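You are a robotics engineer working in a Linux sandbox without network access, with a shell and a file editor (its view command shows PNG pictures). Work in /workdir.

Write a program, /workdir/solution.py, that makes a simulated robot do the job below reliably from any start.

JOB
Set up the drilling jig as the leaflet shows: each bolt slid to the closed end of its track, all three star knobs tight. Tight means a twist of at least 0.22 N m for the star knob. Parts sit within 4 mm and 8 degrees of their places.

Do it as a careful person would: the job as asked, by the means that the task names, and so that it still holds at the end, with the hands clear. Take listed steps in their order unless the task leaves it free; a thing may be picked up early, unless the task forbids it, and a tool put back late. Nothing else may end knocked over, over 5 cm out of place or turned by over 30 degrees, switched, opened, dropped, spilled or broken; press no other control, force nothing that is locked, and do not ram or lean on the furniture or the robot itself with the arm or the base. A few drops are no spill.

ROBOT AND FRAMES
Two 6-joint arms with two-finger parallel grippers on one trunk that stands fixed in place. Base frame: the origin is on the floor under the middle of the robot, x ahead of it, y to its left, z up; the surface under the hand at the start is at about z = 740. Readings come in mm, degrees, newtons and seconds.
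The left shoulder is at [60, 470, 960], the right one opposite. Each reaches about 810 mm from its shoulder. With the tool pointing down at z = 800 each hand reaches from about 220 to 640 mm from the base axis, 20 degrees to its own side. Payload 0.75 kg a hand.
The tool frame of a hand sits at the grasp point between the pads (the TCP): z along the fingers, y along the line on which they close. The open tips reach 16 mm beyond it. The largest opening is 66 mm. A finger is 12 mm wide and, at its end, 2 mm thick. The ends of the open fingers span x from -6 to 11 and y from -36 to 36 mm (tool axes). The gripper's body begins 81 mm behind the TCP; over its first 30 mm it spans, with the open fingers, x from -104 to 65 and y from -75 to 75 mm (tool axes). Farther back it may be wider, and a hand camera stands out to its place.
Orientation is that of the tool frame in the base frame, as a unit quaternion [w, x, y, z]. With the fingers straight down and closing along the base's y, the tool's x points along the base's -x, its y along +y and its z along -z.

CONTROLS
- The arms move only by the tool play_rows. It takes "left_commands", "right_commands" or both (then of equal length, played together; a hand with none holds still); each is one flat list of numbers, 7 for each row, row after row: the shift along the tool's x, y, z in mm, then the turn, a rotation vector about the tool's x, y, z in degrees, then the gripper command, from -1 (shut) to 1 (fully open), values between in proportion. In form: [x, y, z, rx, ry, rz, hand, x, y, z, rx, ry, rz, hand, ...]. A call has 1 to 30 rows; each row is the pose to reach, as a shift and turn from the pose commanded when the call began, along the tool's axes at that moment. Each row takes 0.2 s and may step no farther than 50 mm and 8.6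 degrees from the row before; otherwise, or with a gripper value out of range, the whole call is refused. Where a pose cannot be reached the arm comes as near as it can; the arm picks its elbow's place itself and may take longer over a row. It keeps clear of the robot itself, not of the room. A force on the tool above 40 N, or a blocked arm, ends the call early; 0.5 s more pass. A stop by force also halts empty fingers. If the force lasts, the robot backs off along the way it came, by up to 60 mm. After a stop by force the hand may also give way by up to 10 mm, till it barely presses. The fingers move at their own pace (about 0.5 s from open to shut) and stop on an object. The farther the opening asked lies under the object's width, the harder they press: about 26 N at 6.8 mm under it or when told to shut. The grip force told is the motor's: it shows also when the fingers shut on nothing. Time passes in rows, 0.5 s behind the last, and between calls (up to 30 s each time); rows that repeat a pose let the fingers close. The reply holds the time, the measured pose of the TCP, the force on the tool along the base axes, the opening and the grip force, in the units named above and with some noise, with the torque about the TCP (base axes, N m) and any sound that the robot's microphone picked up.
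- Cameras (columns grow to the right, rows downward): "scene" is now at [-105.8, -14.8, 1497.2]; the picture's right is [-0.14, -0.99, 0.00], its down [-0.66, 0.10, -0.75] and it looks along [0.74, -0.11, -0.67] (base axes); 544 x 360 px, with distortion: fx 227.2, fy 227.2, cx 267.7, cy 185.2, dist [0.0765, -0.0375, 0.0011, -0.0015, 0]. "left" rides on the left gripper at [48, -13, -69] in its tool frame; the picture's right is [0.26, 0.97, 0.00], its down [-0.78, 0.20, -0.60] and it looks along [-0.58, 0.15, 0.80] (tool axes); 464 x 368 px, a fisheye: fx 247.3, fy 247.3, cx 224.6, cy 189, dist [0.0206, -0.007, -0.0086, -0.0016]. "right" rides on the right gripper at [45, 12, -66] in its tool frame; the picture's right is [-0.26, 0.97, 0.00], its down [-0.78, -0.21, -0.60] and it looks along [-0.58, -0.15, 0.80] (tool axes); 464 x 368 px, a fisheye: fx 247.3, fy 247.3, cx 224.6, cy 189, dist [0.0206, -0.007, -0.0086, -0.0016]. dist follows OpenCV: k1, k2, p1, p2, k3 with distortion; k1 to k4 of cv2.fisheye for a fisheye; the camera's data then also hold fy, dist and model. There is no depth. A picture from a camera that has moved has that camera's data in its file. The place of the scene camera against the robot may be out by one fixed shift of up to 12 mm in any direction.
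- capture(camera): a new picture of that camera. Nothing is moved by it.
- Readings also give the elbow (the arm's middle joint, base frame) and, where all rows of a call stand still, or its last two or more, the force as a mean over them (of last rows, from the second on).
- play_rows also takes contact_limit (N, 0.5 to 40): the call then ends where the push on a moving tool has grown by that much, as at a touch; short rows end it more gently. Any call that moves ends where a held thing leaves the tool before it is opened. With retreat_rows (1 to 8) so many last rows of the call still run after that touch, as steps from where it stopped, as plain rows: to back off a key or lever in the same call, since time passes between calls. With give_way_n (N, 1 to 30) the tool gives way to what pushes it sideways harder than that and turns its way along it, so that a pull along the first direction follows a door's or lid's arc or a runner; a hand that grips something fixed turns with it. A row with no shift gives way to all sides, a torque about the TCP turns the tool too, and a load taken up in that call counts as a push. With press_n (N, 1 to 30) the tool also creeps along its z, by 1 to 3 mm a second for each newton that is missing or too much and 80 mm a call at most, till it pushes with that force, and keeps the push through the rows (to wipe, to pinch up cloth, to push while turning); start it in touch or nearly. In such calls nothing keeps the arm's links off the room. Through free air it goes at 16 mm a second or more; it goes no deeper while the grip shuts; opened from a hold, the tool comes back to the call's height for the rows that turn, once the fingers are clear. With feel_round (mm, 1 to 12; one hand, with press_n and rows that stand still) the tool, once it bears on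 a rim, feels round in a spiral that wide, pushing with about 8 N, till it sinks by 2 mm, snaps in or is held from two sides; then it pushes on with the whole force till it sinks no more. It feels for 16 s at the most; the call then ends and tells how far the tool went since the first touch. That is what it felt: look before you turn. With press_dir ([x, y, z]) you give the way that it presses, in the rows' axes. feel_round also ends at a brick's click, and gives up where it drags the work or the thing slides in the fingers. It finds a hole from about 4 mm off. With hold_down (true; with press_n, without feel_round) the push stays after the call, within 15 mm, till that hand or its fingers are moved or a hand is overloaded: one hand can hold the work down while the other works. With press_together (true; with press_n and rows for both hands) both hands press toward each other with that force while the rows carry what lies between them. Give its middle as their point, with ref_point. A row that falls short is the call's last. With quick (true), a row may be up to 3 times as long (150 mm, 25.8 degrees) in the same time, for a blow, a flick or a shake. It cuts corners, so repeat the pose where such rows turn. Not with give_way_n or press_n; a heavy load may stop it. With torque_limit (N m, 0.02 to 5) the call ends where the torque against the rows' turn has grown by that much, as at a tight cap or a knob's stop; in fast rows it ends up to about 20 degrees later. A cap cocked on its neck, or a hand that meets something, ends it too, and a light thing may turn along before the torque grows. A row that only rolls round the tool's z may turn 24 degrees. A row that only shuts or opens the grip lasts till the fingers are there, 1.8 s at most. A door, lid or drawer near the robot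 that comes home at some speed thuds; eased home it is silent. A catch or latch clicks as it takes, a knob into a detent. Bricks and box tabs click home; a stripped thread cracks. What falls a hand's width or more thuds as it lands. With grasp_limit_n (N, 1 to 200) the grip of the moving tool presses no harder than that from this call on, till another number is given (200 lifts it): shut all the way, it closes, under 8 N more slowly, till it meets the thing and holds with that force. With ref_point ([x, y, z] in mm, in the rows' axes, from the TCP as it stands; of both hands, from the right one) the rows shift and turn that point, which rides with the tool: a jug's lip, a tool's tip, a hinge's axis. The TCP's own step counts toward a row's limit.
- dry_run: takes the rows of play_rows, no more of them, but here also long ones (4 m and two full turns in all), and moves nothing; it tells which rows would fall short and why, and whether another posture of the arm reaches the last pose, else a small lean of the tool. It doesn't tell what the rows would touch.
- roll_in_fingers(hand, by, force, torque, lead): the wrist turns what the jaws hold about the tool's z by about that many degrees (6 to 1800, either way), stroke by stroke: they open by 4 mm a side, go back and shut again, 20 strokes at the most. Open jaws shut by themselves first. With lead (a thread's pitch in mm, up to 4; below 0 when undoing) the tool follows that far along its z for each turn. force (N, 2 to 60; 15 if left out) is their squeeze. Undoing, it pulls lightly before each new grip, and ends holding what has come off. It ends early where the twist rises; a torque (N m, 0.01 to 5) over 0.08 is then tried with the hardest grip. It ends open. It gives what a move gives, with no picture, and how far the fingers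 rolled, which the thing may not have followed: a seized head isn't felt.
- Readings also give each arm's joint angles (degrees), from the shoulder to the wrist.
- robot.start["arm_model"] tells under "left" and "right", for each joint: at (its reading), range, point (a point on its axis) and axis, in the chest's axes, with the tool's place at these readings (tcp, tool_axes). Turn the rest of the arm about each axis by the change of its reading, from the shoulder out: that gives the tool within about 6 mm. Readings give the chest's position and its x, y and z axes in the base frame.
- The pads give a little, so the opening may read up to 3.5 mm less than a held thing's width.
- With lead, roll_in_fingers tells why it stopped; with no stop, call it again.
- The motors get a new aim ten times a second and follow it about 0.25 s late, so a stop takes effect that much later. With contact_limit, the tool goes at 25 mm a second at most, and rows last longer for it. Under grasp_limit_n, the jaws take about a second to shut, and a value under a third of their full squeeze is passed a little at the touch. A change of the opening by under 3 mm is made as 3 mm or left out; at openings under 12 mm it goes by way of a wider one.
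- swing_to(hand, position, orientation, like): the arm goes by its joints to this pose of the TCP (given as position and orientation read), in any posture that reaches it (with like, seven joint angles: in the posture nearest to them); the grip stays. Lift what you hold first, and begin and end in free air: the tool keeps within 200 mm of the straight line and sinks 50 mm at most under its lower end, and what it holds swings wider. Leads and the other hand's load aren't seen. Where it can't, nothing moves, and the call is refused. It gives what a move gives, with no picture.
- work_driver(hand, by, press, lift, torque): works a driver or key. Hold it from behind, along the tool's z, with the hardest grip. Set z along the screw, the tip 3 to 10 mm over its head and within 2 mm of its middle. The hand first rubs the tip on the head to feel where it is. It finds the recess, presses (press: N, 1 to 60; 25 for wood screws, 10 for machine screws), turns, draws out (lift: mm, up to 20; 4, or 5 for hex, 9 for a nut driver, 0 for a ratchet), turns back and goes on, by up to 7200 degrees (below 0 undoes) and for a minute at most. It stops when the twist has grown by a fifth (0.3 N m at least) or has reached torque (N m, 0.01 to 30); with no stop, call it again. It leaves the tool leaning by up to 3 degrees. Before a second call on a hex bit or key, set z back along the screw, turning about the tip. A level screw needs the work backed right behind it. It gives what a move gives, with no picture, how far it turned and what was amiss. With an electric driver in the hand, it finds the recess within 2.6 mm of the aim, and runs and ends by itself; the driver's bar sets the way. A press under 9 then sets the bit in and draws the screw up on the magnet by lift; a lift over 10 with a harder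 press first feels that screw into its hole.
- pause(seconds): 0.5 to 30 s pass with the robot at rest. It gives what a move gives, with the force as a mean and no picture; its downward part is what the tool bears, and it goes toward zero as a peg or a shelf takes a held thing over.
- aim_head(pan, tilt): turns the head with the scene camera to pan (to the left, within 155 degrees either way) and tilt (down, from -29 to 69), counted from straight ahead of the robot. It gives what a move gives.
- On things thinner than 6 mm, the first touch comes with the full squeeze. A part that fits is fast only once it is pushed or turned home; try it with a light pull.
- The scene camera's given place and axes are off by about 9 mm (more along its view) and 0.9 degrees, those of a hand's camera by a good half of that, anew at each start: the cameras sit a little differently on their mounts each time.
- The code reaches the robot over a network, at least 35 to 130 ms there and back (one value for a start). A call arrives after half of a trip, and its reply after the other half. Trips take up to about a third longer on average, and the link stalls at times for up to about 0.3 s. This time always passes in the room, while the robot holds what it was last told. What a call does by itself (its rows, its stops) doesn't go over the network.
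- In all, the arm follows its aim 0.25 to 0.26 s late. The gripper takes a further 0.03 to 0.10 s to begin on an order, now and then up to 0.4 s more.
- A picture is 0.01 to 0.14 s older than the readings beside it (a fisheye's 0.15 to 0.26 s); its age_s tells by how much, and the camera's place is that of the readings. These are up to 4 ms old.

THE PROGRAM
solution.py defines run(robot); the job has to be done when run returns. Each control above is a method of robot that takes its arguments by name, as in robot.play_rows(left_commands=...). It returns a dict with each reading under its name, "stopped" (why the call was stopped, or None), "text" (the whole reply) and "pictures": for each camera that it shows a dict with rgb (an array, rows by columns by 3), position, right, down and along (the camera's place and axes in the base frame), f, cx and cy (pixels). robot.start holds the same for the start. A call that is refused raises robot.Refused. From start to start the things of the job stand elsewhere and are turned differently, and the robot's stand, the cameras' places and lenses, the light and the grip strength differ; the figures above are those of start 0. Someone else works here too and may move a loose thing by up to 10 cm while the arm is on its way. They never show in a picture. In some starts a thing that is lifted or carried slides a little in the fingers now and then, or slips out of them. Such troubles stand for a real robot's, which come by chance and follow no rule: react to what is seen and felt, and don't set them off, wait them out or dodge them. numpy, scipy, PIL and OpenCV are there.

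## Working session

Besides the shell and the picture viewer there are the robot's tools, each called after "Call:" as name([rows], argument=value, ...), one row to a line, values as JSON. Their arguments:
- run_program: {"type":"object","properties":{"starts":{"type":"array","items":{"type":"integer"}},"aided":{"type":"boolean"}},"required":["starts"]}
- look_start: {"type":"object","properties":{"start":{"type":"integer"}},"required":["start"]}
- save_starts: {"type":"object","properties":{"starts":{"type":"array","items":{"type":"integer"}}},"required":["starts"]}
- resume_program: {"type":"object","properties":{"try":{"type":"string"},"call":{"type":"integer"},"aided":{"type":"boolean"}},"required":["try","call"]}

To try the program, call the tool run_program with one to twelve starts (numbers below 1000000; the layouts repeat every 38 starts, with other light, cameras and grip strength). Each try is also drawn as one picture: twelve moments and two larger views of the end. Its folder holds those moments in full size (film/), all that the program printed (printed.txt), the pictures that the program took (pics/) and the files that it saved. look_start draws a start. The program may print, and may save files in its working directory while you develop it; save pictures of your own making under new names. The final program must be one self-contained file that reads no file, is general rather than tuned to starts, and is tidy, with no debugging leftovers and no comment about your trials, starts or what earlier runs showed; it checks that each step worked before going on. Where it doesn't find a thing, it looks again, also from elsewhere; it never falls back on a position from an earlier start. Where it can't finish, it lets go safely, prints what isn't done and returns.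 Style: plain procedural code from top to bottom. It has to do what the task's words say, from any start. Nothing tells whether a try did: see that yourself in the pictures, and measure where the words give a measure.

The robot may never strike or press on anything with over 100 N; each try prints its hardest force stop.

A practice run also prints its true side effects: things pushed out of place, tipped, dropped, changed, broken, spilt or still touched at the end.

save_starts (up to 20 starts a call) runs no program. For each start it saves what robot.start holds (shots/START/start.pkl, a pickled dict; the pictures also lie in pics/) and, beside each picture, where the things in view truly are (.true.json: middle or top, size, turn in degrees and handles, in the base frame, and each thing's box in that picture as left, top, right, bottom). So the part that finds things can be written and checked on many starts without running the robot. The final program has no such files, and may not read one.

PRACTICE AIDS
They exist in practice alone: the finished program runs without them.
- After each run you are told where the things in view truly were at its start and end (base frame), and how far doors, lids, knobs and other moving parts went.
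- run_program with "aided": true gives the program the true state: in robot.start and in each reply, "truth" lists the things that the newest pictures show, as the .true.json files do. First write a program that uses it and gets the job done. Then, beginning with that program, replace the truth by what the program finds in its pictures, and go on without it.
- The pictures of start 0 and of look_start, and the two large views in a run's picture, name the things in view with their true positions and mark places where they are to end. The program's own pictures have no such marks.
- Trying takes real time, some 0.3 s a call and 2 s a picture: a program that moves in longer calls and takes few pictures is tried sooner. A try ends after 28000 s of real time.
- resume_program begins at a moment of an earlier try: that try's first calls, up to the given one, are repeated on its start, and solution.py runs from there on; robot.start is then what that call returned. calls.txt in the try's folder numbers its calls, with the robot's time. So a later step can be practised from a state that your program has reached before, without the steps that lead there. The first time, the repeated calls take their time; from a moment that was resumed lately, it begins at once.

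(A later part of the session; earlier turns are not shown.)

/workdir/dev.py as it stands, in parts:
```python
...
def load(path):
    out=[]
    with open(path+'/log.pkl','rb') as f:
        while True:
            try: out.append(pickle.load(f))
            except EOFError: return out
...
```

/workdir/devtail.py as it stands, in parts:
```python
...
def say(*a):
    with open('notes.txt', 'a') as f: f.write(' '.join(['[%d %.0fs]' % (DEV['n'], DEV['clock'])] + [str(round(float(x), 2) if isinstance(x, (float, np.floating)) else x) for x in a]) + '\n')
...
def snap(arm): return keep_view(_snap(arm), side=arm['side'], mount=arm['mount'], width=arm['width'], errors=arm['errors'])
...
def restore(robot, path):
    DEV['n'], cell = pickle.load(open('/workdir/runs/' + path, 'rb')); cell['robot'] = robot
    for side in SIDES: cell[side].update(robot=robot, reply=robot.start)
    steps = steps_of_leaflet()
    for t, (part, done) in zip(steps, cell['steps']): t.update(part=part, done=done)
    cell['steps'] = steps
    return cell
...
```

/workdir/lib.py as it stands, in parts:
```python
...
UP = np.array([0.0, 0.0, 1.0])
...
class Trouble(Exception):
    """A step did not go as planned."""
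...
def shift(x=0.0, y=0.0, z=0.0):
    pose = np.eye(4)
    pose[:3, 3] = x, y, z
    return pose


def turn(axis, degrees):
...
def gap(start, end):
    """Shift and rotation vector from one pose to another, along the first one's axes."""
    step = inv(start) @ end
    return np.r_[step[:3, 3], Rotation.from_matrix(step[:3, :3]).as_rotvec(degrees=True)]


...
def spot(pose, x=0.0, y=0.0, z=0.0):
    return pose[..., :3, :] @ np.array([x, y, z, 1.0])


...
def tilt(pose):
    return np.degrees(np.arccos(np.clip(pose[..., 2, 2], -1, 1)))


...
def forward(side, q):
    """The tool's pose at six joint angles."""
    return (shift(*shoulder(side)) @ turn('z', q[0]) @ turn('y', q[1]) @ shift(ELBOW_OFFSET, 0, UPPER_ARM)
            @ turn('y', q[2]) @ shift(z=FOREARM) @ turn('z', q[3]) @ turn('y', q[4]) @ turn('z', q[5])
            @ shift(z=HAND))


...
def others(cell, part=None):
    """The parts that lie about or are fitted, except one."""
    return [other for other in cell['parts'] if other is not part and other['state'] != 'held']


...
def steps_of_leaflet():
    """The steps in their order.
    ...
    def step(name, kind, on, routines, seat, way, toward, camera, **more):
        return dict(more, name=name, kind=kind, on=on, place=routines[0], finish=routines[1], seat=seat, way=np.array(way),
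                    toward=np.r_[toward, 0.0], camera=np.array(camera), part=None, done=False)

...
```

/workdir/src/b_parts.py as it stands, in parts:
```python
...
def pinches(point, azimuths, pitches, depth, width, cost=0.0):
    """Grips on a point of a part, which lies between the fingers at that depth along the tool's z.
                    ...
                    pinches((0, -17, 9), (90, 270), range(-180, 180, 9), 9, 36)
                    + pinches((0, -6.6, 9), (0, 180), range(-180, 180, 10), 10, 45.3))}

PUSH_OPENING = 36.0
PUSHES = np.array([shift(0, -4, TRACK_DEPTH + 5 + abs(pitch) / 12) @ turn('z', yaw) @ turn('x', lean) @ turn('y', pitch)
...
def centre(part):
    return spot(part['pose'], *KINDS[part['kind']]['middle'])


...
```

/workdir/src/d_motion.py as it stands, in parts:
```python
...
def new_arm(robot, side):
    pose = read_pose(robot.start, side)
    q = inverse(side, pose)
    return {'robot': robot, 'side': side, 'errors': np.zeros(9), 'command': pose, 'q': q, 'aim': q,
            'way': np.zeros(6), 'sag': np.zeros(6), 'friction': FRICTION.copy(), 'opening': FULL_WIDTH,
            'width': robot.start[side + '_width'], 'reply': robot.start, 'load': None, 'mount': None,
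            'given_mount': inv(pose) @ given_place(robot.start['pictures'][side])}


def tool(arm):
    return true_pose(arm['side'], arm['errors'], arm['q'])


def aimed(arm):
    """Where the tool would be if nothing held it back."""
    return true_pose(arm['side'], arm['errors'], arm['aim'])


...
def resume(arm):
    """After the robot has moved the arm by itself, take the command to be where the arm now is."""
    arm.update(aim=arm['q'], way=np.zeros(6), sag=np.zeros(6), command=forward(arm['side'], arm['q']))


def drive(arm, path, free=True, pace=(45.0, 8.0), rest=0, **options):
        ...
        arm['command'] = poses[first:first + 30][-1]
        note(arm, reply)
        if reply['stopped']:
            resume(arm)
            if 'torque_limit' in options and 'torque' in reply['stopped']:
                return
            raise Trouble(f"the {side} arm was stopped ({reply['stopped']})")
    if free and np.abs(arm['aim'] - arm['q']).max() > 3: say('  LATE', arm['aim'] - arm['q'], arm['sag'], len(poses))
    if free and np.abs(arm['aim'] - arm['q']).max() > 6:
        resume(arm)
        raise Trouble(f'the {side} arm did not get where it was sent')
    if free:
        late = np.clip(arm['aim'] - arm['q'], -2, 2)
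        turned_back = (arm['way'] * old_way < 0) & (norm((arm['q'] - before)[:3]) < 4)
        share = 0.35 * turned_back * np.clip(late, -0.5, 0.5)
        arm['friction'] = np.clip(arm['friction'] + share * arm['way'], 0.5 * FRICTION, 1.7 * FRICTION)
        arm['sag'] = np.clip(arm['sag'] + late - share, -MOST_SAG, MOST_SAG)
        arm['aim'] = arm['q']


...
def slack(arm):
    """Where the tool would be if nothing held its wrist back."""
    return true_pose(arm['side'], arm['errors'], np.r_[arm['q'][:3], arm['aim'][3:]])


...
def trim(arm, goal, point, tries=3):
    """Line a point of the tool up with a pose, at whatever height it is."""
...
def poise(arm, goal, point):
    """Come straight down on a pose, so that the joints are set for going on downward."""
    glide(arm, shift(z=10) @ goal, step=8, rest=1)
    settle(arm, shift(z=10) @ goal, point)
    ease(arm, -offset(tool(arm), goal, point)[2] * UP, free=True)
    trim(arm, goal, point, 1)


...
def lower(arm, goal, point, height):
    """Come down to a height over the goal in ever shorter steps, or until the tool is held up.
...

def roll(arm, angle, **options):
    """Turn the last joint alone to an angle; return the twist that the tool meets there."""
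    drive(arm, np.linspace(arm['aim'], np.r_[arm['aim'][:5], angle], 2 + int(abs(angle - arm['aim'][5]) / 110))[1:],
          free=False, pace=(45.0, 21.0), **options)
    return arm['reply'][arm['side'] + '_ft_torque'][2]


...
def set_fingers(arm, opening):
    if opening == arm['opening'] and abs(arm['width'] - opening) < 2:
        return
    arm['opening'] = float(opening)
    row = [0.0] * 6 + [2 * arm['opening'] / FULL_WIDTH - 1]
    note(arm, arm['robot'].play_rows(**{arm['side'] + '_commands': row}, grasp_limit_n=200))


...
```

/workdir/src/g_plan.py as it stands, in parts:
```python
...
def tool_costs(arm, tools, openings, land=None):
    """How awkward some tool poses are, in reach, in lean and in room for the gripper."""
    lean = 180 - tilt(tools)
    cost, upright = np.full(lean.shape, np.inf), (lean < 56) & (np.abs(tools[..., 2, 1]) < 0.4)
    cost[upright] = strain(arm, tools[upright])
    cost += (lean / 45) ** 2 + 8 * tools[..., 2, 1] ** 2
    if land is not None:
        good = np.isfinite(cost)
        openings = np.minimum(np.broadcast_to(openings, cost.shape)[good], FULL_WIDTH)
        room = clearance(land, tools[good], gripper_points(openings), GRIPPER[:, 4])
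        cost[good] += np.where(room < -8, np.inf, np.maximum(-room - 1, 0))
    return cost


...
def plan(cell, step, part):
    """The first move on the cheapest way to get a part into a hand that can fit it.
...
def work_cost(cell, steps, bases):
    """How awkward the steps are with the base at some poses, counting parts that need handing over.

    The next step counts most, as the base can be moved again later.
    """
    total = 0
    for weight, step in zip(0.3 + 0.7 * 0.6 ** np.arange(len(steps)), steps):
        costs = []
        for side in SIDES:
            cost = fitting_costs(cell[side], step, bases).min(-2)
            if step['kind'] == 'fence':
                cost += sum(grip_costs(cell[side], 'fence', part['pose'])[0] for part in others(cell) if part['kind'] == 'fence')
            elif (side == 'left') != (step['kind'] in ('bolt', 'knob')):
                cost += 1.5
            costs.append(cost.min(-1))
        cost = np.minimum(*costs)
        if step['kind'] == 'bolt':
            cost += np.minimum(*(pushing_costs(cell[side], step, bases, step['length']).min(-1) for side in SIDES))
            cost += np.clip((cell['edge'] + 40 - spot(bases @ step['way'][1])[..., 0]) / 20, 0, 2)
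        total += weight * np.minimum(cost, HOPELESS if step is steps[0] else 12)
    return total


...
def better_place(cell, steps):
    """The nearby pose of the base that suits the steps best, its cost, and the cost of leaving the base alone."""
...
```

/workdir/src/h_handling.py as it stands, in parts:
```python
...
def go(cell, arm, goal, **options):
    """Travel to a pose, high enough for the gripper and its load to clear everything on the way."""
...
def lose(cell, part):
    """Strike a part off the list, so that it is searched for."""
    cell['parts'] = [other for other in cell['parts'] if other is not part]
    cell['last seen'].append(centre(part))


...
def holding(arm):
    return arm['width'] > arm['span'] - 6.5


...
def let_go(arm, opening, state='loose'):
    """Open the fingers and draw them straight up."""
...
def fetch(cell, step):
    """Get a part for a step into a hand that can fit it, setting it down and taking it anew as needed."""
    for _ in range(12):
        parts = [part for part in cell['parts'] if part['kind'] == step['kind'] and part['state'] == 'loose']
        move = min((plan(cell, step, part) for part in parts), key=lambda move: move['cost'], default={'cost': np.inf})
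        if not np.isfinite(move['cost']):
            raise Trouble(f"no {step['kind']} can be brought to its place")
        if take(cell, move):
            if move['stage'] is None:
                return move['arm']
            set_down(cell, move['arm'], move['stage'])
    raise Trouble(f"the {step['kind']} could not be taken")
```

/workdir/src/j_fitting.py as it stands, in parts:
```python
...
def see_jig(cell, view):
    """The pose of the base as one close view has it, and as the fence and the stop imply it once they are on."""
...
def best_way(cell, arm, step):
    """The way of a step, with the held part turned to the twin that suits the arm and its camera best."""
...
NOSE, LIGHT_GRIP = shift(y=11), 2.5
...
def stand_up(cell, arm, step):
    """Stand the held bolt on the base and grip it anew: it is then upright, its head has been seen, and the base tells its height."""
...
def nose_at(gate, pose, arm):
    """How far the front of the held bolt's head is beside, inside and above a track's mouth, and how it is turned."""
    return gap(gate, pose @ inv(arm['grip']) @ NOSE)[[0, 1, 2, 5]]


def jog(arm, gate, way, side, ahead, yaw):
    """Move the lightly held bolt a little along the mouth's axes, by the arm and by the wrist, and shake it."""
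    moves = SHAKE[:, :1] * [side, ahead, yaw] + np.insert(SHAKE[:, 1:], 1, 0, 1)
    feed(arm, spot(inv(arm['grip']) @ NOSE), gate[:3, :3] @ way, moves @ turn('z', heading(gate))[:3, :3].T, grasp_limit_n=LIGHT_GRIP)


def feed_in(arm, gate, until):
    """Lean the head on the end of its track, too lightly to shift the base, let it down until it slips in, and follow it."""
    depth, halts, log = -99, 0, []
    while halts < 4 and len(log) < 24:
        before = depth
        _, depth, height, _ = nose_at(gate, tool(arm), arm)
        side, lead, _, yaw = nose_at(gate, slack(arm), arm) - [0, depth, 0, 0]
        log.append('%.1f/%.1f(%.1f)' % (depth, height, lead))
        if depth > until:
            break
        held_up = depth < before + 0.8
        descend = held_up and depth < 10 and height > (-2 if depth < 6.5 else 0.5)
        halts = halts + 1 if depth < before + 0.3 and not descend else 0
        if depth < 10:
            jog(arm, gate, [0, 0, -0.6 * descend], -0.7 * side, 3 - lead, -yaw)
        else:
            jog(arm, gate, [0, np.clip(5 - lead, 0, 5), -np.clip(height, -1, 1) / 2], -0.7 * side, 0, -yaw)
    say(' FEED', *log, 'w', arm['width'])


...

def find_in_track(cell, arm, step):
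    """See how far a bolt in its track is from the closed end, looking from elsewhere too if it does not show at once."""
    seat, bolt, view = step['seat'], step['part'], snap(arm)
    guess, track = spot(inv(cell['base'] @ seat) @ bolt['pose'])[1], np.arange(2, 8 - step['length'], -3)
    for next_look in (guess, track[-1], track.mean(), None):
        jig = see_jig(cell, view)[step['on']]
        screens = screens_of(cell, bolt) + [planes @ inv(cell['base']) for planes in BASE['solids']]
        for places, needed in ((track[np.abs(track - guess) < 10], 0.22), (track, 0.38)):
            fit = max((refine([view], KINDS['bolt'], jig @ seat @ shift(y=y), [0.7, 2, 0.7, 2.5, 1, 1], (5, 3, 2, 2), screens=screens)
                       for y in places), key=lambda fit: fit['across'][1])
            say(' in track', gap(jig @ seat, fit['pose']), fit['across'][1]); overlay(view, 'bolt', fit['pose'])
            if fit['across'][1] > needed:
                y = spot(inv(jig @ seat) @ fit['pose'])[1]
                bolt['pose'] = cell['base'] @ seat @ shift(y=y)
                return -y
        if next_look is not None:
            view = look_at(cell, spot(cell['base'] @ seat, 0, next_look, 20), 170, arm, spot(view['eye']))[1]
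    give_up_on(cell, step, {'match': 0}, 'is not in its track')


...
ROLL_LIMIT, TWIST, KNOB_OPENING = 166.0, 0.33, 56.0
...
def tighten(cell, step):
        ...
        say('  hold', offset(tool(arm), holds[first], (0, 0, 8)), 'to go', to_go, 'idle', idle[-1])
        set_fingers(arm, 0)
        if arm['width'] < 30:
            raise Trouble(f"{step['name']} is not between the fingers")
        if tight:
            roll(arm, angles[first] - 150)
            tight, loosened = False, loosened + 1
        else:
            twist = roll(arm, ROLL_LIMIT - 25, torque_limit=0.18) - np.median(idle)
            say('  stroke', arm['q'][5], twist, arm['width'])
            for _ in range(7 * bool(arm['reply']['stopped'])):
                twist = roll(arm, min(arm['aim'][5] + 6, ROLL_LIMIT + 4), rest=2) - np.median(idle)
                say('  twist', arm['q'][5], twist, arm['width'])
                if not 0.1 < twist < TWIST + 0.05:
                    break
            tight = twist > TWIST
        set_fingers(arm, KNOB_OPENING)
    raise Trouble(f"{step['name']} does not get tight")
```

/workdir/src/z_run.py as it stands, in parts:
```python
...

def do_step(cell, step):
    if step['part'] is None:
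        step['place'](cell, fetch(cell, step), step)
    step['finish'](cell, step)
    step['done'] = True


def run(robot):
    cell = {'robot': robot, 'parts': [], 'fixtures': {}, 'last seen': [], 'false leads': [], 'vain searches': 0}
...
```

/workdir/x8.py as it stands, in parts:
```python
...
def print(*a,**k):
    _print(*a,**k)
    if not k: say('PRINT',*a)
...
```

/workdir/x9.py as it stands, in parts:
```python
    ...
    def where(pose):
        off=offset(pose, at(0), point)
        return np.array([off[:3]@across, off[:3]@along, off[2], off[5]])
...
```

```bash
cd /workdir && python - <<'E'
p='src/d_motion.py'; s=open(p).read()
s=s.replace("""'width': robot.start[side + '_width'], 'reply': robot.start, 'load': None, 'mount': None,""","""'width': robot.start[side + '_width'], 'reply': robot.start, 'load': None, 'mount': None, 'adrift': False,""")
s=s.replace("""    \"\"\"After the robot has moved the arm by itself, take the command to be where the arm now is.\"\"\"
    arm.update(aim=arm['q'], way=np.zeros(6), sag=np.zeros(6), command=forward(arm['side'], arm['q']))
""","""    \"\"\"After a stop the command is where the arm is, but for a roll that shows at the next free move.\"\"\"
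    arm.update(aim=arm['q'], way=np.zeros(6), sag=np.zeros(6), command=forward(arm['side'], arm['q']), adrift=True)
""")
s=s.replace("""    if free and np.abs(arm['aim'] - arm['q']).max() > 6:
        resume(arm)
        raise Trouble(f'the {side} arm did not get where it was sent')
    if free:
""","""    if free:
        if arm['adrift']:
            arm['command'] = arm['command'] @ turn('z', arm['q'][5] - arm['aim'][5])
            arm.update(aim=np.r_[arm['aim'][:5], arm['q'][5]], adrift=False)
        if norm(gap(aimed(arm), tool(arm)) / [40, 40, 40, 9, 9, 9]) > 1:
            resume(arm)
            raise Trouble(f'the {side} arm did not get where it was sent')
""")
s=s.replace("""def roll(arm, angle, **options):""","""def roll(arm, angle, speed=21.0, **options):""")
s=s.replace("free=False, pace=(45.0, 21.0), **options)","free=False, pace=(45.0, speed), **options)")
open(p,'w').write(s)

p='src/j_fitting.py'; s=open(p).read()
a=s.index("def feed_in"); b=s.index("def find_in_track")
s=s[:a]+'''def feed_in(arm, gate, until, level):
    """Lean the head on the end of its track, let it down until it slips in, and follow it.

    The base may slide rather than hold the head up, so above a level the head is let down in any case.
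    """
    depth, halts = -99, 0
    log = []
    for _ in range(24):
        before = depth
        _, depth, height, _ = nose_at(gate, tool(arm), arm)
        side, lead, _, yaw = nose_at(gate, slack(arm), arm) - [0, depth, 0, 0]
        log.append('%.1f/%.1f(%.1f)' % (depth, height, lead))
        held_up = depth < before + 0.8 and height > (-2 if depth < 6.5 else 0.5)
        descend = depth < 10 and (held_up or height > level)
        halts = halts + 1 if depth < before + 0.3 and not descend else 0
        if depth > until or halts > 3:
            break
        if depth < 10:
            jog(arm, gate, -descend * np.clip(0.6 + (height - level) / 6, 0.6, 1.2) * UP, -0.7 * side, 2.6 - lead, -yaw)
        else:
            jog(arm, gate, [0, np.clip(5 - lead, 0, 5), -np.clip(height, -1, 1) / 2], -0.7 * side, 0, -yaw)
    say(' FEED', *log, 'w', arm['width'])


def see_mouth(cell, arm, step):
    return see_jig(cell, snap(arm))[step['on']] @ step['way'][-1] @ NOSE


def work_in(cell, arm, step, gate):
    """Feed the bolt in, with a look now and then at how far it has really got; tell whether it is in."""
    depth, level = 0, 1.5
    for _ in range(7):
        feed_in(arm, gate, 26 if depth > 11 else max(depth, 3.5) + 6, level)
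        gate = see_mouth(cell, arm, step)
        _, depth, height, _ = nose_at(gate, tool(arm), arm)
        say(' NOSE', nose_at(gate, tool(arm), arm))
        level = 1.5 if depth > 6.5 else min(height - 1.2, 1.5)
        too_low, jammed = depth < 7 and height < -1.7, arm['width'] > 8.3 and height < 2
        if depth > 20 or too_low or jammed:
            break
    return depth > 14 and abs(height) < 5.5


def back_out(cell, arm, step):
    """Draw the bolt out of the mouth again; tell whether it came free."""
    gate = cell['base'] @ step['way'][-1] @ NOSE
    for _ in range(3):
        for _ in range(8):
            depth = nose_at(gate, tool(arm), arm)[1]
            side, aim, _, yaw = nose_at(gate, slack(arm), arm)
            if depth < -4:
                break
            jog(arm, gate, [0, -np.clip(6 + aim - depth, 0, 6), 0], -0.7 * side, 0, -yaw)
        gate = see_mouth(cell, arm, step)
        say(' BACK', nose_at(gate, tool(arm), arm))
        if nose_at(gate, tool(arm), arm)[1] < -1:
            set_fingers(arm, 0)
            return holding(arm)
    return False


def enter_track(cell, arm, step):
    """Slip a bolt's head into the open end of its track."""
    twin = inv(step['way'][0]) @ best_way(cell, arm, step)[0]
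    arm.update(grip=twin @ arm['grip'], hold=twin @ arm['hold'])
    for _ in range(5):
        stand_up(cell, arm, step)
        gate, carry = cell['base'] @ step['way'][-1] @ NOSE, turn('x', -1.5) @ inv(NOSE) @ arm['grip']
        point = spot(inv(carry))
        go(cell, arm, gate @ shift(0, -4, 19) @ carry)
        poise(arm, gate @ shift(0, -4, 8) @ carry, point)
        gate = see_mouth(cell, arm, step)
        trim(arm, gate @ shift(y=-2) @ carry, point)
        lower(arm, gate @ carry, point, 3.2)
        trim(arm, gate @ shift(y=0.5) @ carry, point, 1)
        try:
            inside = work_in(cell, arm, step, gate)
        except Trouble:
            inside = False
        if inside or not back_out(cell, arm, step):
            step['part'] = arm['load']
            let_go(arm, 24, 'fitted')
            return
    raise Trouble(f"{step['name']} does not enter its track")


'''+s[b:]
s=s.replace("""            twist = roll(arm, ROLL_LIMIT - 25, torque_limit=0.18) - np.median(idle)""","""            twist = roll(arm, ROLL_LIMIT - 25, 21 if height > 2 else 13, torque_limit=0.18) - np.median(idle)""")
s=s.replace("""            for _ in range(7 * bool(arm['reply']['stopped'])):
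                twist = roll(arm, min(arm['aim'][5] + 6, ROLL_LIMIT + 4), rest=2) - np.median(idle)""","""            for k in range(9 * bool(arm['reply']['stopped'])):
                twist = roll(arm, min(arm['aim'][5] + 4, ROLL_LIMIT + 4), rest=2) - np.median(idle)""")
s=s.replace("""                if not 0.1 < twist < TWIST + 0.05:""","""                if twist > TWIST + 0.05 or (k > 2 and twist < 0.1):""")
open(p,'w').write(s)

p='src/b_parts.py'; s=open(p).read()
s=s.replace("""                    + pinches((0, -6.6, 9), (0, 180), range(-180, 180, 10), 10, 45.3))}""","""                    + pinches((0, -6.6, 9), (0, 180), range(-180, 180, 10), 10, 45.3)
                    + pinches((0, -22.3, -14), (90, 270), range(-180, 180, 15), 10, 36, 1.5)
                    + pinches((0, 5, 9), (90, 270), range(-180, 180, 15), 10, 36, 1.5))}""")
open(p,'w').write(s)

p='src/g_plan.py'; s=open(p).read()
s=s.replace("np.where(room < -8, np.inf, np.maximum(-room - 1, 0))","np.where(room < -16, np.inf, np.maximum(-room - 1, 0) + 2 * np.maximum(-room - 8, 0))")
s=s.replace("""    total = 0
    for weight""","""    total = np.maximum(cell['edge'] + 65 - bases[..., 0, 3], 0) / 4
    for weight""")
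s=s.replace("        total += weight * np.minimum","        total = total + weight * np.minimum")
open(p,'w').write(s)

p='src/h_handling.py'; s=open(p).read()
s=s.replace("""        if not np.isfinite(move['cost']):
            raise""","""        if not np.isfinite(move['cost']):
            for part in parts:
                lose(cell, part)
            raise""")
open(p,'w').write(s)

p='src/z_run.py'; s=open(p).read()
s=s.replace("""def do_step(cell, step):
    if step['part'] is None:
""","""def do_step(cell, step):
    for part in others(cell):
        if step['part'] is None and step['kind'] == part['kind'] == 'bolt' and tilt(part['pose']) < 15:
            x, y, z = spot(inv(cell['base'] @ step['seat']), *centre(part))
            if abs(x) < 4 and -step['length'] < y < 5 and 12 < z < 26:
                step['part'], part['state'] = part, 'fitted'
    if step['part'] is None:
""")
open(p,'w').write(s)
E
python build.py x8.py; sed -i "s/for side in SIDES: cell\[side\].update(robot=robot, reply=robot.start)/for side in SIDES: cell[side].update(robot=robot, reply=robot.start); cell[side].setdefault('adrift',False)/" devtail.py; python build.py x8.py; python - <<'E'
from off import *
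cks=sorted(glob.glob('runs/032_start9/ck_*.pkl'),key=lambda s:int(s.split('_')[-1][:-4]))
n,cell=pickle.load(open(cks[-1],'rb')); steps=steps_of_leaflet()
stop=[p for p in cell['parts'] if p['kind']=='stop'][0]
t=time.time(); m=plan(cell,steps[7],stop); print(m['cost'],m['grip'],m['stage'],time.time()-t)
print(work_cost(cell,steps[7:],cell['base']),better_place(cell,steps[7:])[1:])
E
```

```text
8.210141193737956 190 [[ -0.5  -0.6  -0.6 331.2]
 [  0.9  -0.4  -0.3  45.5]
 [  0.   -0.7   0.7 777.1]
 [  0.    0.    0.    1. ]] 0.4388144016265869
2.5695648113545246 (np.float64(2.1731499196754247), np.float64(2.5695648113545246))
```

Call:
run_program(starts=[12,13,14,15,16,17,18,19,20,21,22,23], aided=true)

```text
start 12: the program ran to its end; ended at 249 s after 133 calls; force stops 0; side effects: jig bolt1 is still touched; picture: runs/033_start12/film.png
truly, at the start (base frame, mm): jig base middle [476.0, -71.0, 753.0], turned -27.0 degrees; backing insert middle [490.0, -435.0, 754.0], turned -136.0 degrees; jig fence middle [492.0, -321.0, 765.0], turned 178.0 degrees; fence stop middle [612.0, -440.0, 760.0], turned 49.0 degrees; track bolt middle [369.0, 223.0, 745.0], turned -179.0 degrees; track bolt middle [501.0, 166.0, 769.0], turned -25.0 degrees; track bolt middle [620.0, 292.0, 760.0], turned -149.0 degrees; star knob middle [448.0, 354.0, 758.0], turned 172.0 degrees; star knob middle [515.0, 224.0, 767.0], turned -158.0 degrees; star knob middle [590.0, 248.0, 767.0], turned 90.0 degrees; knob board middle [515.0, 210.0, 744.0], turned -90.0 degrees; fence board middle [491.0, -371.0, 761.0], turned -92.0 degrees
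truly, at the end (base frame, mm): jig base middle [418.0, -72.0, 753.0], turned -64.0 degrees; backing insert middle [388.0, -108.0, 760.0], turned -154.0 degrees; jig fence middle [492.0, -321.0, 765.0], turned 178.0 degrees; fence stop middle [612.0, -440.0, 760.0], turned 49.0 degrees; track bolt middle [369.0, 223.0, 745.0], turned -179.0 degrees; track bolt middle [274.0, -29.0, 781.0], turned -65.0 degrees; track bolt middle [620.0, 292.0, 760.0], turned -149.0 degrees; star knob middle [515.0, 224.0, 767.0], turned -158.0 degrees; star knob middle [590.0, 247.0, 767.0], turned 90.0 degrees; fence board middle [491.0, -371.0, 761.0], turned -92.0 degrees; knob board middle [515.0, 210.0, 744.0], turned -90.0 degrees

start 13: the program ran to its end; ended at 348 s after 176 calls; force stops 0; side effects: jig bolt2 is still touched; picture: runs/033_start13/film.png
truly, at the start (base frame, mm): jig base middle [527.0, 29.0, 753.0], turned 89.0 degrees; backing insert middle [409.0, -343.0, 754.0], turned -40.0 degrees; jig fence middle [500.0, -219.0, 765.0], turned -180.0 degrees; fence stop middle [402.0, -437.0, 751.0], turned 145.0 degrees; track bolt middle [421.0, 284.0, 769.0], turned 101.0 degrees; track bolt middle [500.0, 295.0, 769.0], turned -143.0 degrees; track bolt middle [590.0, 273.0, 769.0], turned -90.0 degrees; star knob middle [347.0, 342.0, 758.0], turned 60.0 degrees; star knob middle [471.0, 348.0, 767.0], turned 44.0 degrees; star knob middle [602.0, 374.0, 767.0], turned -87.0 degrees; fence board middle [500.0, -270.0, 761.0], turned -90.0 degrees; knob board middle [515.0, 310.0, 744.0], turned -90.0 degrees
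truly, at the end (base frame, mm): jig base middle [379.0, 29.0, 753.0], turned 80.0 degrees; backing insert middle [424.0, 41.0, 760.0], turned 170.0 degrees; jig fence middle [500.0, -219.0, 765.0], turned -180.0 degrees; fence stop middle [402.0, -437.0, 751.0], turned 145.0 degrees; track bolt middle [421.0, 284.0, 769.0], turned 101.0 degrees; track bolt middle [500.0, 295.0, 769.0], turned -143.0 degrees; track bolt middle [471.0, -88.0, 784.0], turned -101.0 degrees; star knob middle [347.0, 342.0, 758.0], turned 60.0 degrees; star knob middle [471.0, 348.0, 767.0], turned 44.0 degrees; star knob middle [602.0, 374.0, 767.0], turned -87.0 degrees; fence board middle [500.0, -269.0, 761.0], turned -90.0 degrees; knob board middle [515.0, 310.0, 744.0], turned -90.0 degrees; leaflet middle [842.0, 19.0, 873.0], turned -97.0 degrees

start 14: the program ran to its end; ended at 280 s after 153 calls; force stops 0; side effects: jig bolt1 is still touched; picture: runs/033_start14/film.png
truly, at the start (base frame, mm): jig base middle [465.0, 12.0, 753.0], turned 89.0 degrees; backing insert middle [488.0, -478.0, 745.0], turned 150.0 degrees; jig fence middle [523.0, -280.0, 765.0], turned -173.0 degrees; fence stop middle [511.0, -382.0, 760.0], turned -110.0 degrees; track bolt middle [373.0, 225.0, 745.0], turned 173.0 degrees; track bolt middle [515.0, 223.0, 769.0], turned -90.0 degrees; track bolt middle [590.0, 223.0, 769.0], turned -90.0 degrees; star knob middle [391.0, 344.0, 758.0], turned -19.0 degrees; star knob middle [515.0, 298.0, 767.0], turned 90.0 degrees; star knob middle [598.0, 295.0, 767.0], turned -94.0 degrees; knob board middle [515.0, 260.0, 744.0], turned -90.0 degrees; fence board middle [500.0, -320.0, 761.0], turned -90.0 degrees
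truly, at the end (base frame, mm): jig base middle [404.0, -17.0, 753.0], turned 92.0 degrees; backing insert middle [445.0, 5.0, 760.0], turned -87.0 degrees; jig fence middle [523.0, -280.0, 765.0], turned -173.0 degrees; fence stop middle [511.0, -382.0, 760.0], turned -110.0 degrees; track bolt middle [373.0, 225.0, 745.0], turned 173.0 degrees; track bolt middle [519.0, -114.0, 782.0], turned -85.0 degrees; track bolt middle [590.0, 223.0, 769.0], turned -90.0 degrees; star knob middle [391.0, 344.0, 758.0], turned -19.0 degrees; star knob middle [515.0, 298.0, 767.0], turned 90.0 degrees; star knob middle [598.0, 295.0, 767.0], turned -94.0 degrees; fence board middle [500.0, -320.0, 761.0], turned -90.0 degrees; leaflet middle [836.0, 56.0, 873.0], turned -82.0 degrees; knob board middle [515.0, 260.0, 744.0], turned -90.0 degrees

start 15: the program ran to its end; ended at 277 s after 146 calls; force stops 0; side effects: jig bolt1 is still touched; picture: runs/033_start15/film.png
truly, at the start (base frame, mm): jig base middle [442.0, 193.0, 753.0], turned 172.0 degrees; backing insert middle [321.0, -210.0, 754.0], turned -68.0 degrees; jig fence middle [450.0, -119.0, 765.0], turned -180.0 degrees; fence stop middle [476.0, -312.0, 751.0], turned -68.0 degrees; track bolt middle [385.0, 340.0, 769.0], turned -142.0 degrees; track bolt middle [465.0, 397.0, 769.0], turned 67.0 degrees; track bolt middle [544.0, 371.0, 769.0], turned -88.0 degrees; star knob middle [345.0, 452.0, 758.0], turned 21.0 degrees; star knob middle [408.0, 424.0, 767.0], turned -94.0 degrees; star knob middle [570.0, 466.0, 767.0], turned 70.0 degrees; fence board middle [450.0, -170.0, 761.0], turned -90.0 degrees; knob board middle [467.0, 406.0, 744.0], turned -88.0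 degrees
truly, at the end (base frame, mm): jig base middle [372.0, 131.0, 753.0], turned -167.0 degrees; backing insert middle [343.0, 168.0, 760.0], turned -77.0 degrees; jig fence middle [451.0, -122.0, 765.0], turned -179.0 degrees; fence stop middle [476.0, -312.0, 751.0], turned -68.0 degrees; track bolt middle [385.0, 340.0, 769.0], turned -142.0 degrees; track bolt middle [445.0, 261.0, 782.0], turned -164.0 degrees; star knob middle [345.0, 452.0, 758.0], turned 21.0 degrees; star knob middle [408.0, 424.0, 767.0], turned -94.0 degrees; star knob middle [570.0, 466.0, 767.0], turned 70.0 degrees; knob board middle [467.0, 406.0, 744.0], turned -88.0 degrees; leaflet middle [790.0, 91.0, 873.0], turned -106.0 degrees; fence board middle [450.0, -170.0, 761.0], turned -90.0 degrees

start 16: the program ran to its end; ended at 272 s after 155 calls; force stops 0; side effects: jig bolt0 is still touched; picture: runs/033_start16/film.png
truly, at the start (base frame, mm): jig base middle [514.0, 26.0, 753.0], turned -54.0 degrees; backing insert middle [407.0, -426.0, 745.0], turned 135.0 degrees; jig fence middle [529.0, -229.0, 765.0], turned 6.0 degrees; fence stop middle [519.0, -406.0, 751.0], turned -32.0 degrees; track bolt middle [409.0, 307.0, 769.0], turned 70.0 degrees; track bolt middle [515.0, 273.0, 769.0], turned -90.0 degrees; track bolt middle [600.0, 296.0, 769.0], turned -107.0 degrees; star knob middle [418.0, 394.0, 758.0], turned -98.0 degrees; star knob middle [486.0, 329.0, 767.0], turned -54.0 degrees; star knob middle [590.0, 348.0, 767.0], turned 90.0 degrees; knob board middle [515.0, 310.0, 744.0], turned -90.0 degrees; fence board middle [500.0, -270.0, 761.0], turned -90.0 degrees
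truly, at the end (base frame, mm): jig base middle [404.0, 15.0, 753.0], turned -86.0 degrees; backing insert middle [364.0, -8.0, 760.0], turned 94.0 degrees; jig fence middle [529.0, -229.0, 765.0], turned 6.0 degrees; fence stop middle [519.0, -406.0, 751.0], turned -32.0 degrees; track bolt middle [286.0, 106.0, 782.0], turned 95.0 degrees; track bolt middle [600.0, 296.0, 769.0], turned -107.0 degrees; star knob middle [418.0, 394.0, 758.0], turned -98.0 degrees; star knob middle [590.0, 348.0, 767.0], turned 90.0 degrees; knob board middle [515.0, 310.0, 744.0], turned -90.0 degrees; fence board middle [500.0, -270.0, 761.0], turned -90.0 degrees

start 17: the program ran to its end; ended at 253 s after 141 calls; force stops 0; side effects: jig bolt1 is still touched; picture: runs/033_start17/film.png
truly, at the start (base frame, mm): jig base middle [476.0, 51.0, 753.0], turned -177.0 degrees; backing insert middle [438.0, -402.0, 750.0], turned -40.0 degrees; jig fence middle [474.0, -182.0, 765.0], turned 163.0 degrees; fence stop middle [441.0, -296.0, 760.0], turned 90.0 degrees; track bolt middle [440.0, 273.0, 769.0], turned -90.0 degrees; track bolt middle [515.0, 273.0, 769.0], turned -90.0 degrees; track bolt middle [590.0, 273.0, 769.0], turned -90.0 degrees; star knob middle [440.0, 348.0, 767.0], turned 90.0 degrees; star knob middle [515.0, 348.0, 767.0], turned 90.0 degrees; star knob middle [600.0, 379.0, 767.0], turned -158.0 degrees; knob board middle [515.0, 310.0, 744.0], turned -90.0 degrees; fence board middle [500.0, -270.0, 761.0], turned -90.0 degrees
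truly, at the end (base frame, mm): jig base middle [369.0, 60.0, 752.0], turned 164.0 degrees; backing insert middle [362.0, 106.0, 759.0], turned 164.0 degrees; jig fence middle [474.0, -182.0, 765.0], turned 163.0 degrees; fence stop middle [441.0, -296.0, 760.0], turned 90.0 degrees; track bolt middle [440.0, 273.0, 769.0], turned -90.0 degrees; track bolt middle [496.0, 139.0, 779.0], turned 161.0 degrees; track bolt middle [590.0, 273.0, 769.0], turned -90.0 degrees; star knob middle [440.0, 348.0, 767.0], turned 90.0 degrees; star knob middle [515.0, 348.0, 767.0], turned 90.0 degrees; star knob middle [600.0, 379.0, 767.0], turned -158.0 degrees; knob board middle [515.0, 310.0, 744.0], turned -90.0 degrees; fence board middle [500.0, -270.0, 761.0], turned -90.0 degrees; leaflet middle [833.0, -10.0, 873.0], turned -89.0 degrees

start 18: the program ran to its end; ended at 335 s after 168 calls; force stops 0; side effects: jig bolt0 is still touched; picture: runs/033_start18/film.png
truly, at the start (base frame, mm): jig base middle [484.0, 54.0, 753.0], turned 34.0 degrees; backing insert middle [524.0, -369.0, 754.0], turned 56.0 degrees; jig fence middle [512.0, -221.0, 765.0], turned 178.0 degrees; fence stop middle [645.0, -396.0, 755.0], turned -139.0 degrees; track bolt middle [440.0, 273.0, 769.0], turned -90.0 degrees; track bolt middle [515.0, 273.0, 769.0], turned -90.0 degrees; track bolt middle [566.0, 283.0, 769.0], turned -16.0 degrees; star knob middle [440.0, 348.0, 767.0], turned 90.0 degrees; star knob middle [507.0, 326.0, 767.0], turned 180.0 degrees; star knob middle [600.0, 365.0, 767.0], turned -172.0 degrees; knob board middle [515.0, 310.0, 744.0], turned -90.0 degrees; fence board middle [510.0, -271.0, 761.0], turned -92.0 degrees
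truly, at the end (base frame, mm): jig base middle [389.0, 38.0, 753.0], turned 74.0 degrees; backing insert middle [435.0, 46.0, 760.0], turned 164.0 degrees; jig fence middle [512.0, -221.0, 765.0], turned 178.0 degrees; track bolt middle [468.0, -90.0, 781.0], turned -104.0 degrees; track bolt middle [515.0, 273.0, 769.0], turned -90.0 degrees; track bolt middle [566.0, 283.0, 769.0], turned -16.0 degrees; star knob middle [440.0, 348.0, 767.0], turned 90.0 degrees; star knob middle [507.0, 326.0, 767.0], turned 180.0 degrees; star knob middle [600.0, 365.0, 767.0], turned -172.0 degrees; fence board middle [510.0, -271.0, 761.0], turned -92.0 degrees; knob board middle [515.0, 310.0, 744.0], turned -90.0 degrees; leaflet middle [805.0, 74.0, 873.0], turned -93.0 degrees

start 19: the program ran to its end; ended at 296 s after 161 calls; force stops 0; side effects: jig bolt1 is still touched; picture: runs/033_start19/film.png
truly, at the start (base frame, mm): jig base middle [510.0, 10.0, 753.0], turned 99.0 degrees; backing insert middle [624.0, -309.0, 754.0], turned -103.0 degrees; jig fence middle [500.0, -219.0, 765.0], turned 180.0 degrees; fence stop middle [573.0, -405.0, 751.0], turned 60.0 degrees; track bolt middle [372.0, 372.0, 745.0], turned -26.0 degrees; track bolt middle [515.0, 273.0, 769.0], turned -90.0 degrees; track bolt middle [590.0, 273.0, 769.0], turned -90.0 degrees; star knob middle [440.0, 348.0, 767.0], turned 90.0 degrees; star knob middle [502.0, 359.0, 767.0], turned 110.0 degrees; star knob middle [618.0, 379.0, 767.0], turned -104.0 degrees; knob board middle [515.0, 310.0, 744.0], turned -90.0 degrees; fence board middle [500.0, -270.0, 761.0], turned -90.0 degrees
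truly, at the end (base frame, mm): jig base middle [417.0, 1.0, 753.0], turned 84.0 degrees; backing insert middle [461.0, 16.0, 760.0], turned -96.0 degrees; jig fence middle [500.0, -219.0, 765.0], turned 180.0 degrees; fence stop middle [573.0, -405.0, 751.0], turned 60.0 degrees; track bolt middle [372.0, 372.0, 745.0], turned -26.0 degrees; track bolt middle [517.0, -115.0, 782.0], turned -102.0 degrees; track bolt middle [590.0, 273.0, 769.0], turned -90.0 degrees; star knob middle [440.0, 348.0, 767.0], turned 90.0 degrees; star knob middle [502.0, 359.0, 767.0], turned 110.0 degrees; star knob middle [618.0, 379.0, 767.0], turned -104.0 degrees; fence board middle [500.0, -270.0, 761.0], turned -90.0 degrees; knob board middle [515.0, 310.0, 744.0], turned -90.0 degrees; leaflet middle [810.0, 130.0, 873.0], turned -105.0 degrees

start 20: the program ran to its end; ended at 266 s after 149 calls; force stops 0; side effects: jig bolt0 is still touched; picture: runs/033_start20/film.png
truly, at the start (base frame, mm): jig base middle [528.0, 46.0, 753.0], turned 5.0 degrees; backing insert middle [451.0, -363.0, 745.0], turned -73.0 degrees; jig fence middle [500.0, -169.0, 765.0], turned -180.0 degrees; fence stop middle [561.0, -366.0, 751.0], turned -133.0 degrees; track bolt middle [391.0, 366.0, 760.0], turned -131.0 degrees; track bolt middle [502.0, 333.0, 769.0], turned 54.0 degrees; track bolt middle [590.0, 322.0, 769.0], turned -90.0 degrees; star knob middle [430.0, 499.0, 758.0], turned 75.0 degrees; star knob middle [454.0, 298.0, 767.0], turned -7.0 degrees; star knob middle [642.0, 500.0, 758.0], turned 91.0 degrees; knob board middle [515.0, 360.0, 744.0], turned -90.0 degrees
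truly, at the end (base frame, mm): jig base middle [378.0, 9.0, 752.0], turned 15.0 degrees; backing insert middle [408.0, -27.0, 760.0], turned 15.0 degrees; jig fence middle [500.0, -169.0, 765.0], turned -180.0 degrees; fence stop middle [561.0, -366.0, 751.0], turned -133.0 degrees; track bolt middle [308.0, -124.0, 780.0], turned -166.0 degrees; track bolt middle [502.0, 333.0, 769.0], turned 54.0 degrees; track bolt middle [590.0, 322.0, 769.0], turned -90.0 degrees; star knob middle [430.0, 499.0, 758.0], turned 75.0 degrees; star knob middle [454.0, 298.0, 767.0], turned -7.0 degrees; star knob middle [642.0, 500.0, 758.0], turned 91.0 degrees; fence board middle [500.0, -220.0, 761.0], turned -90.0 degrees; knob board middle [515.0, 360.0, 744.0], turned -90.0 degrees

start 21: the program ran to its end; ended at 276 s after 148 calls; force stops 0; side effects: jig bolt0 is still touched; picture: runs/033_start21/film.png
truly, at the start (base frame, mm): jig base middle [508.0, -3.0, 753.0], turned 4.0 degrees; backing insert middle [474.0, -413.0, 745.0], turned -120.0 degrees; jig fence middle [479.0, -242.0, 765.0], turned 24.0 degrees; fence stop middle [601.0, -375.0, 756.0], turned -16.0 degrees; track bolt middle [440.0, 273.0, 769.0], turned -90.0 degrees; track bolt middle [484.0, 266.0, 769.0], turned 133.0 degrees; track bolt middle [590.0, 273.0, 769.0], turned -90.0 degrees; star knob middle [440.0, 371.0, 767.0], turned -63.0 degrees; star knob middle [515.0, 348.0, 767.0], turned 90.0 degrees; star knob middle [588.0, 376.0, 767.0], turned -148.0 degrees; knob board middle [515.0, 310.0, 744.0], turned -90.0 degrees; fence board middle [500.0, -270.0, 761.0], turned -90.0 degrees
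truly, at the end (base frame, mm): jig base middle [394.0, 2.0, 753.0], turned 26.0 degrees; backing insert middle [430.0, -27.0, 760.0], turned -64.0 degrees; jig fence middle [479.0, -242.0, 765.0], turned 24.0 degrees; fence stop middle [601.0, -375.0, 756.0], turned -16.0 degrees; track bolt middle [352.0, -141.0, 781.0], turned 26.0 degrees; track bolt middle [484.0, 266.0, 769.0], turned 133.0 degrees; star knob middle [440.0, 371.0, 767.0], turned -63.0 degrees; star knob middle [515.0, 348.0, 767.0], turned 90.0 degrees; star knob middle [588.0, 376.0, 767.0], turned -148.0 degrees; fence board middle [500.0, -270.0, 761.0], turned -90.0 degrees; knob board middle [515.0, 310.0, 744.0], turned -90.0 degrees

start 22: the program ran to its end; ended at 329 s after 170 calls; force stops 0; side effects: jig bolt0 is still touched; picture: runs/033_start22/film.png
truly, at the start (base frame, mm): jig base middle [456.0, 63.0, 753.0], turned -167.0 degrees; backing insert middle [351.0, -260.0, 754.0], turned -129.0 degrees; jig fence middle [450.0, -169.0, 765.0], turned 180.0 degrees; fence stop middle [364.0, -360.0, 751.0], turned 10.0 degrees; track bolt middle [390.0, 322.0, 769.0], turned -90.0 degrees; track bolt middle [443.0, 313.0, 769.0], turned -69.0 degrees; track bolt middle [540.0, 322.0, 769.0], turned -90.0 degrees; star knob middle [363.0, 407.0, 767.0], turned -77.0 degrees; star knob middle [465.0, 398.0, 767.0], turned 90.0 degrees; star knob middle [526.0, 494.0, 758.0], turned -74.0 degrees; knob board middle [465.0, 360.0, 744.0], turned -90.0 degrees; fence board middle [450.0, -220.0, 761.0], turned -90.0 degrees
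truly, at the end (base frame, mm): jig base middle [357.0, 45.0, 752.0], turned 176.0 degrees; backing insert middle [340.0, 88.0, 759.0], turned -4.0 degrees; jig fence middle [450.0, -167.0, 765.0], turned 179.0 degrees; fence stop middle [364.0, -360.0, 751.0], turned 10.0 degrees; track bolt middle [466.0, 148.0, 781.0], turned -4.0 degrees; track bolt middle [443.0, 313.0, 769.0], turned -69.0 degrees; track bolt middle [540.0, 323.0, 769.0], turned -90.0 degrees; star knob middle [363.0, 407.0, 767.0], turned -77.0 degrees; star knob middle [465.0, 397.0, 767.0], turned 90.0 degrees; star knob middle [526.0, 494.0, 758.0], turned -74.0 degrees; knob board middle [465.0, 360.0, 744.0], turned -90.0 degrees; leaflet middle [783.0, 97.0, 873.0], turned -93.0 degrees; fence board middle [450.0, -220.0, 761.0], turned -90.0 degrees

start 23: the program ran to its end; ended at 254 s after 149 calls; force stops 0; side effects: jig bolt0 is still touched; picture: runs/033_start23/film.png
truly, at the start (base frame, mm): jig base middle [522.0, -35.0, 753.0], turned -174.0 degrees; backing insert middle [422.0, -405.0, 754.0], turned 51.0 degrees; jig fence middle [550.0, -269.0, 765.0], turned -180.0 degrees; fence stop middle [509.0, -450.0, 758.0], turned 29.0 degrees; track bolt middle [490.0, 223.0, 769.0], turned -90.0 degrees; track bolt middle [565.0, 223.0, 769.0], turned -90.0 degrees; track bolt middle [640.0, 223.0, 769.0], turned -90.0 degrees; star knob middle [488.0, 278.0, 767.0], turned 57.0 degrees; star knob middle [565.0, 298.0, 767.0], turned 90.0 degrees; star knob middle [640.0, 298.0, 767.0], turned 90.0 degrees; knob board middle [565.0, 260.0, 744.0], turned -90.0 degrees; fence board middle [550.0, -320.0, 761.0], turned -90.0 degrees
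truly, at the end (base frame, mm): jig base middle [415.0, -38.0, 752.0], turned -175.0 degrees; backing insert middle [391.0, 2.0, 759.0], turned -85.0 degrees; jig fence middle [550.0, -269.0, 765.0], turned -180.0 degrees; fence stop middle [509.0, -450.0, 758.0], turned 29.0 degrees; track bolt middle [504.0, 82.0, 782.0], turned -173.0 degrees; track bolt middle [565.0, 223.0, 769.0], turned -90.0 degrees; star knob middle [488.0, 278.0, 767.0], turned 57.0 degrees; star knob middle [565.0, 298.0, 767.0], turned 90.0 degrees; knob board middle [565.0, 260.0, 744.0], turned -90.0 degrees; fence board middle [550.0, -320.0, 761.0], turned -90.0 degrees; leaflet middle [872.0, 109.0, 873.0], turned -106.0 degrees
```

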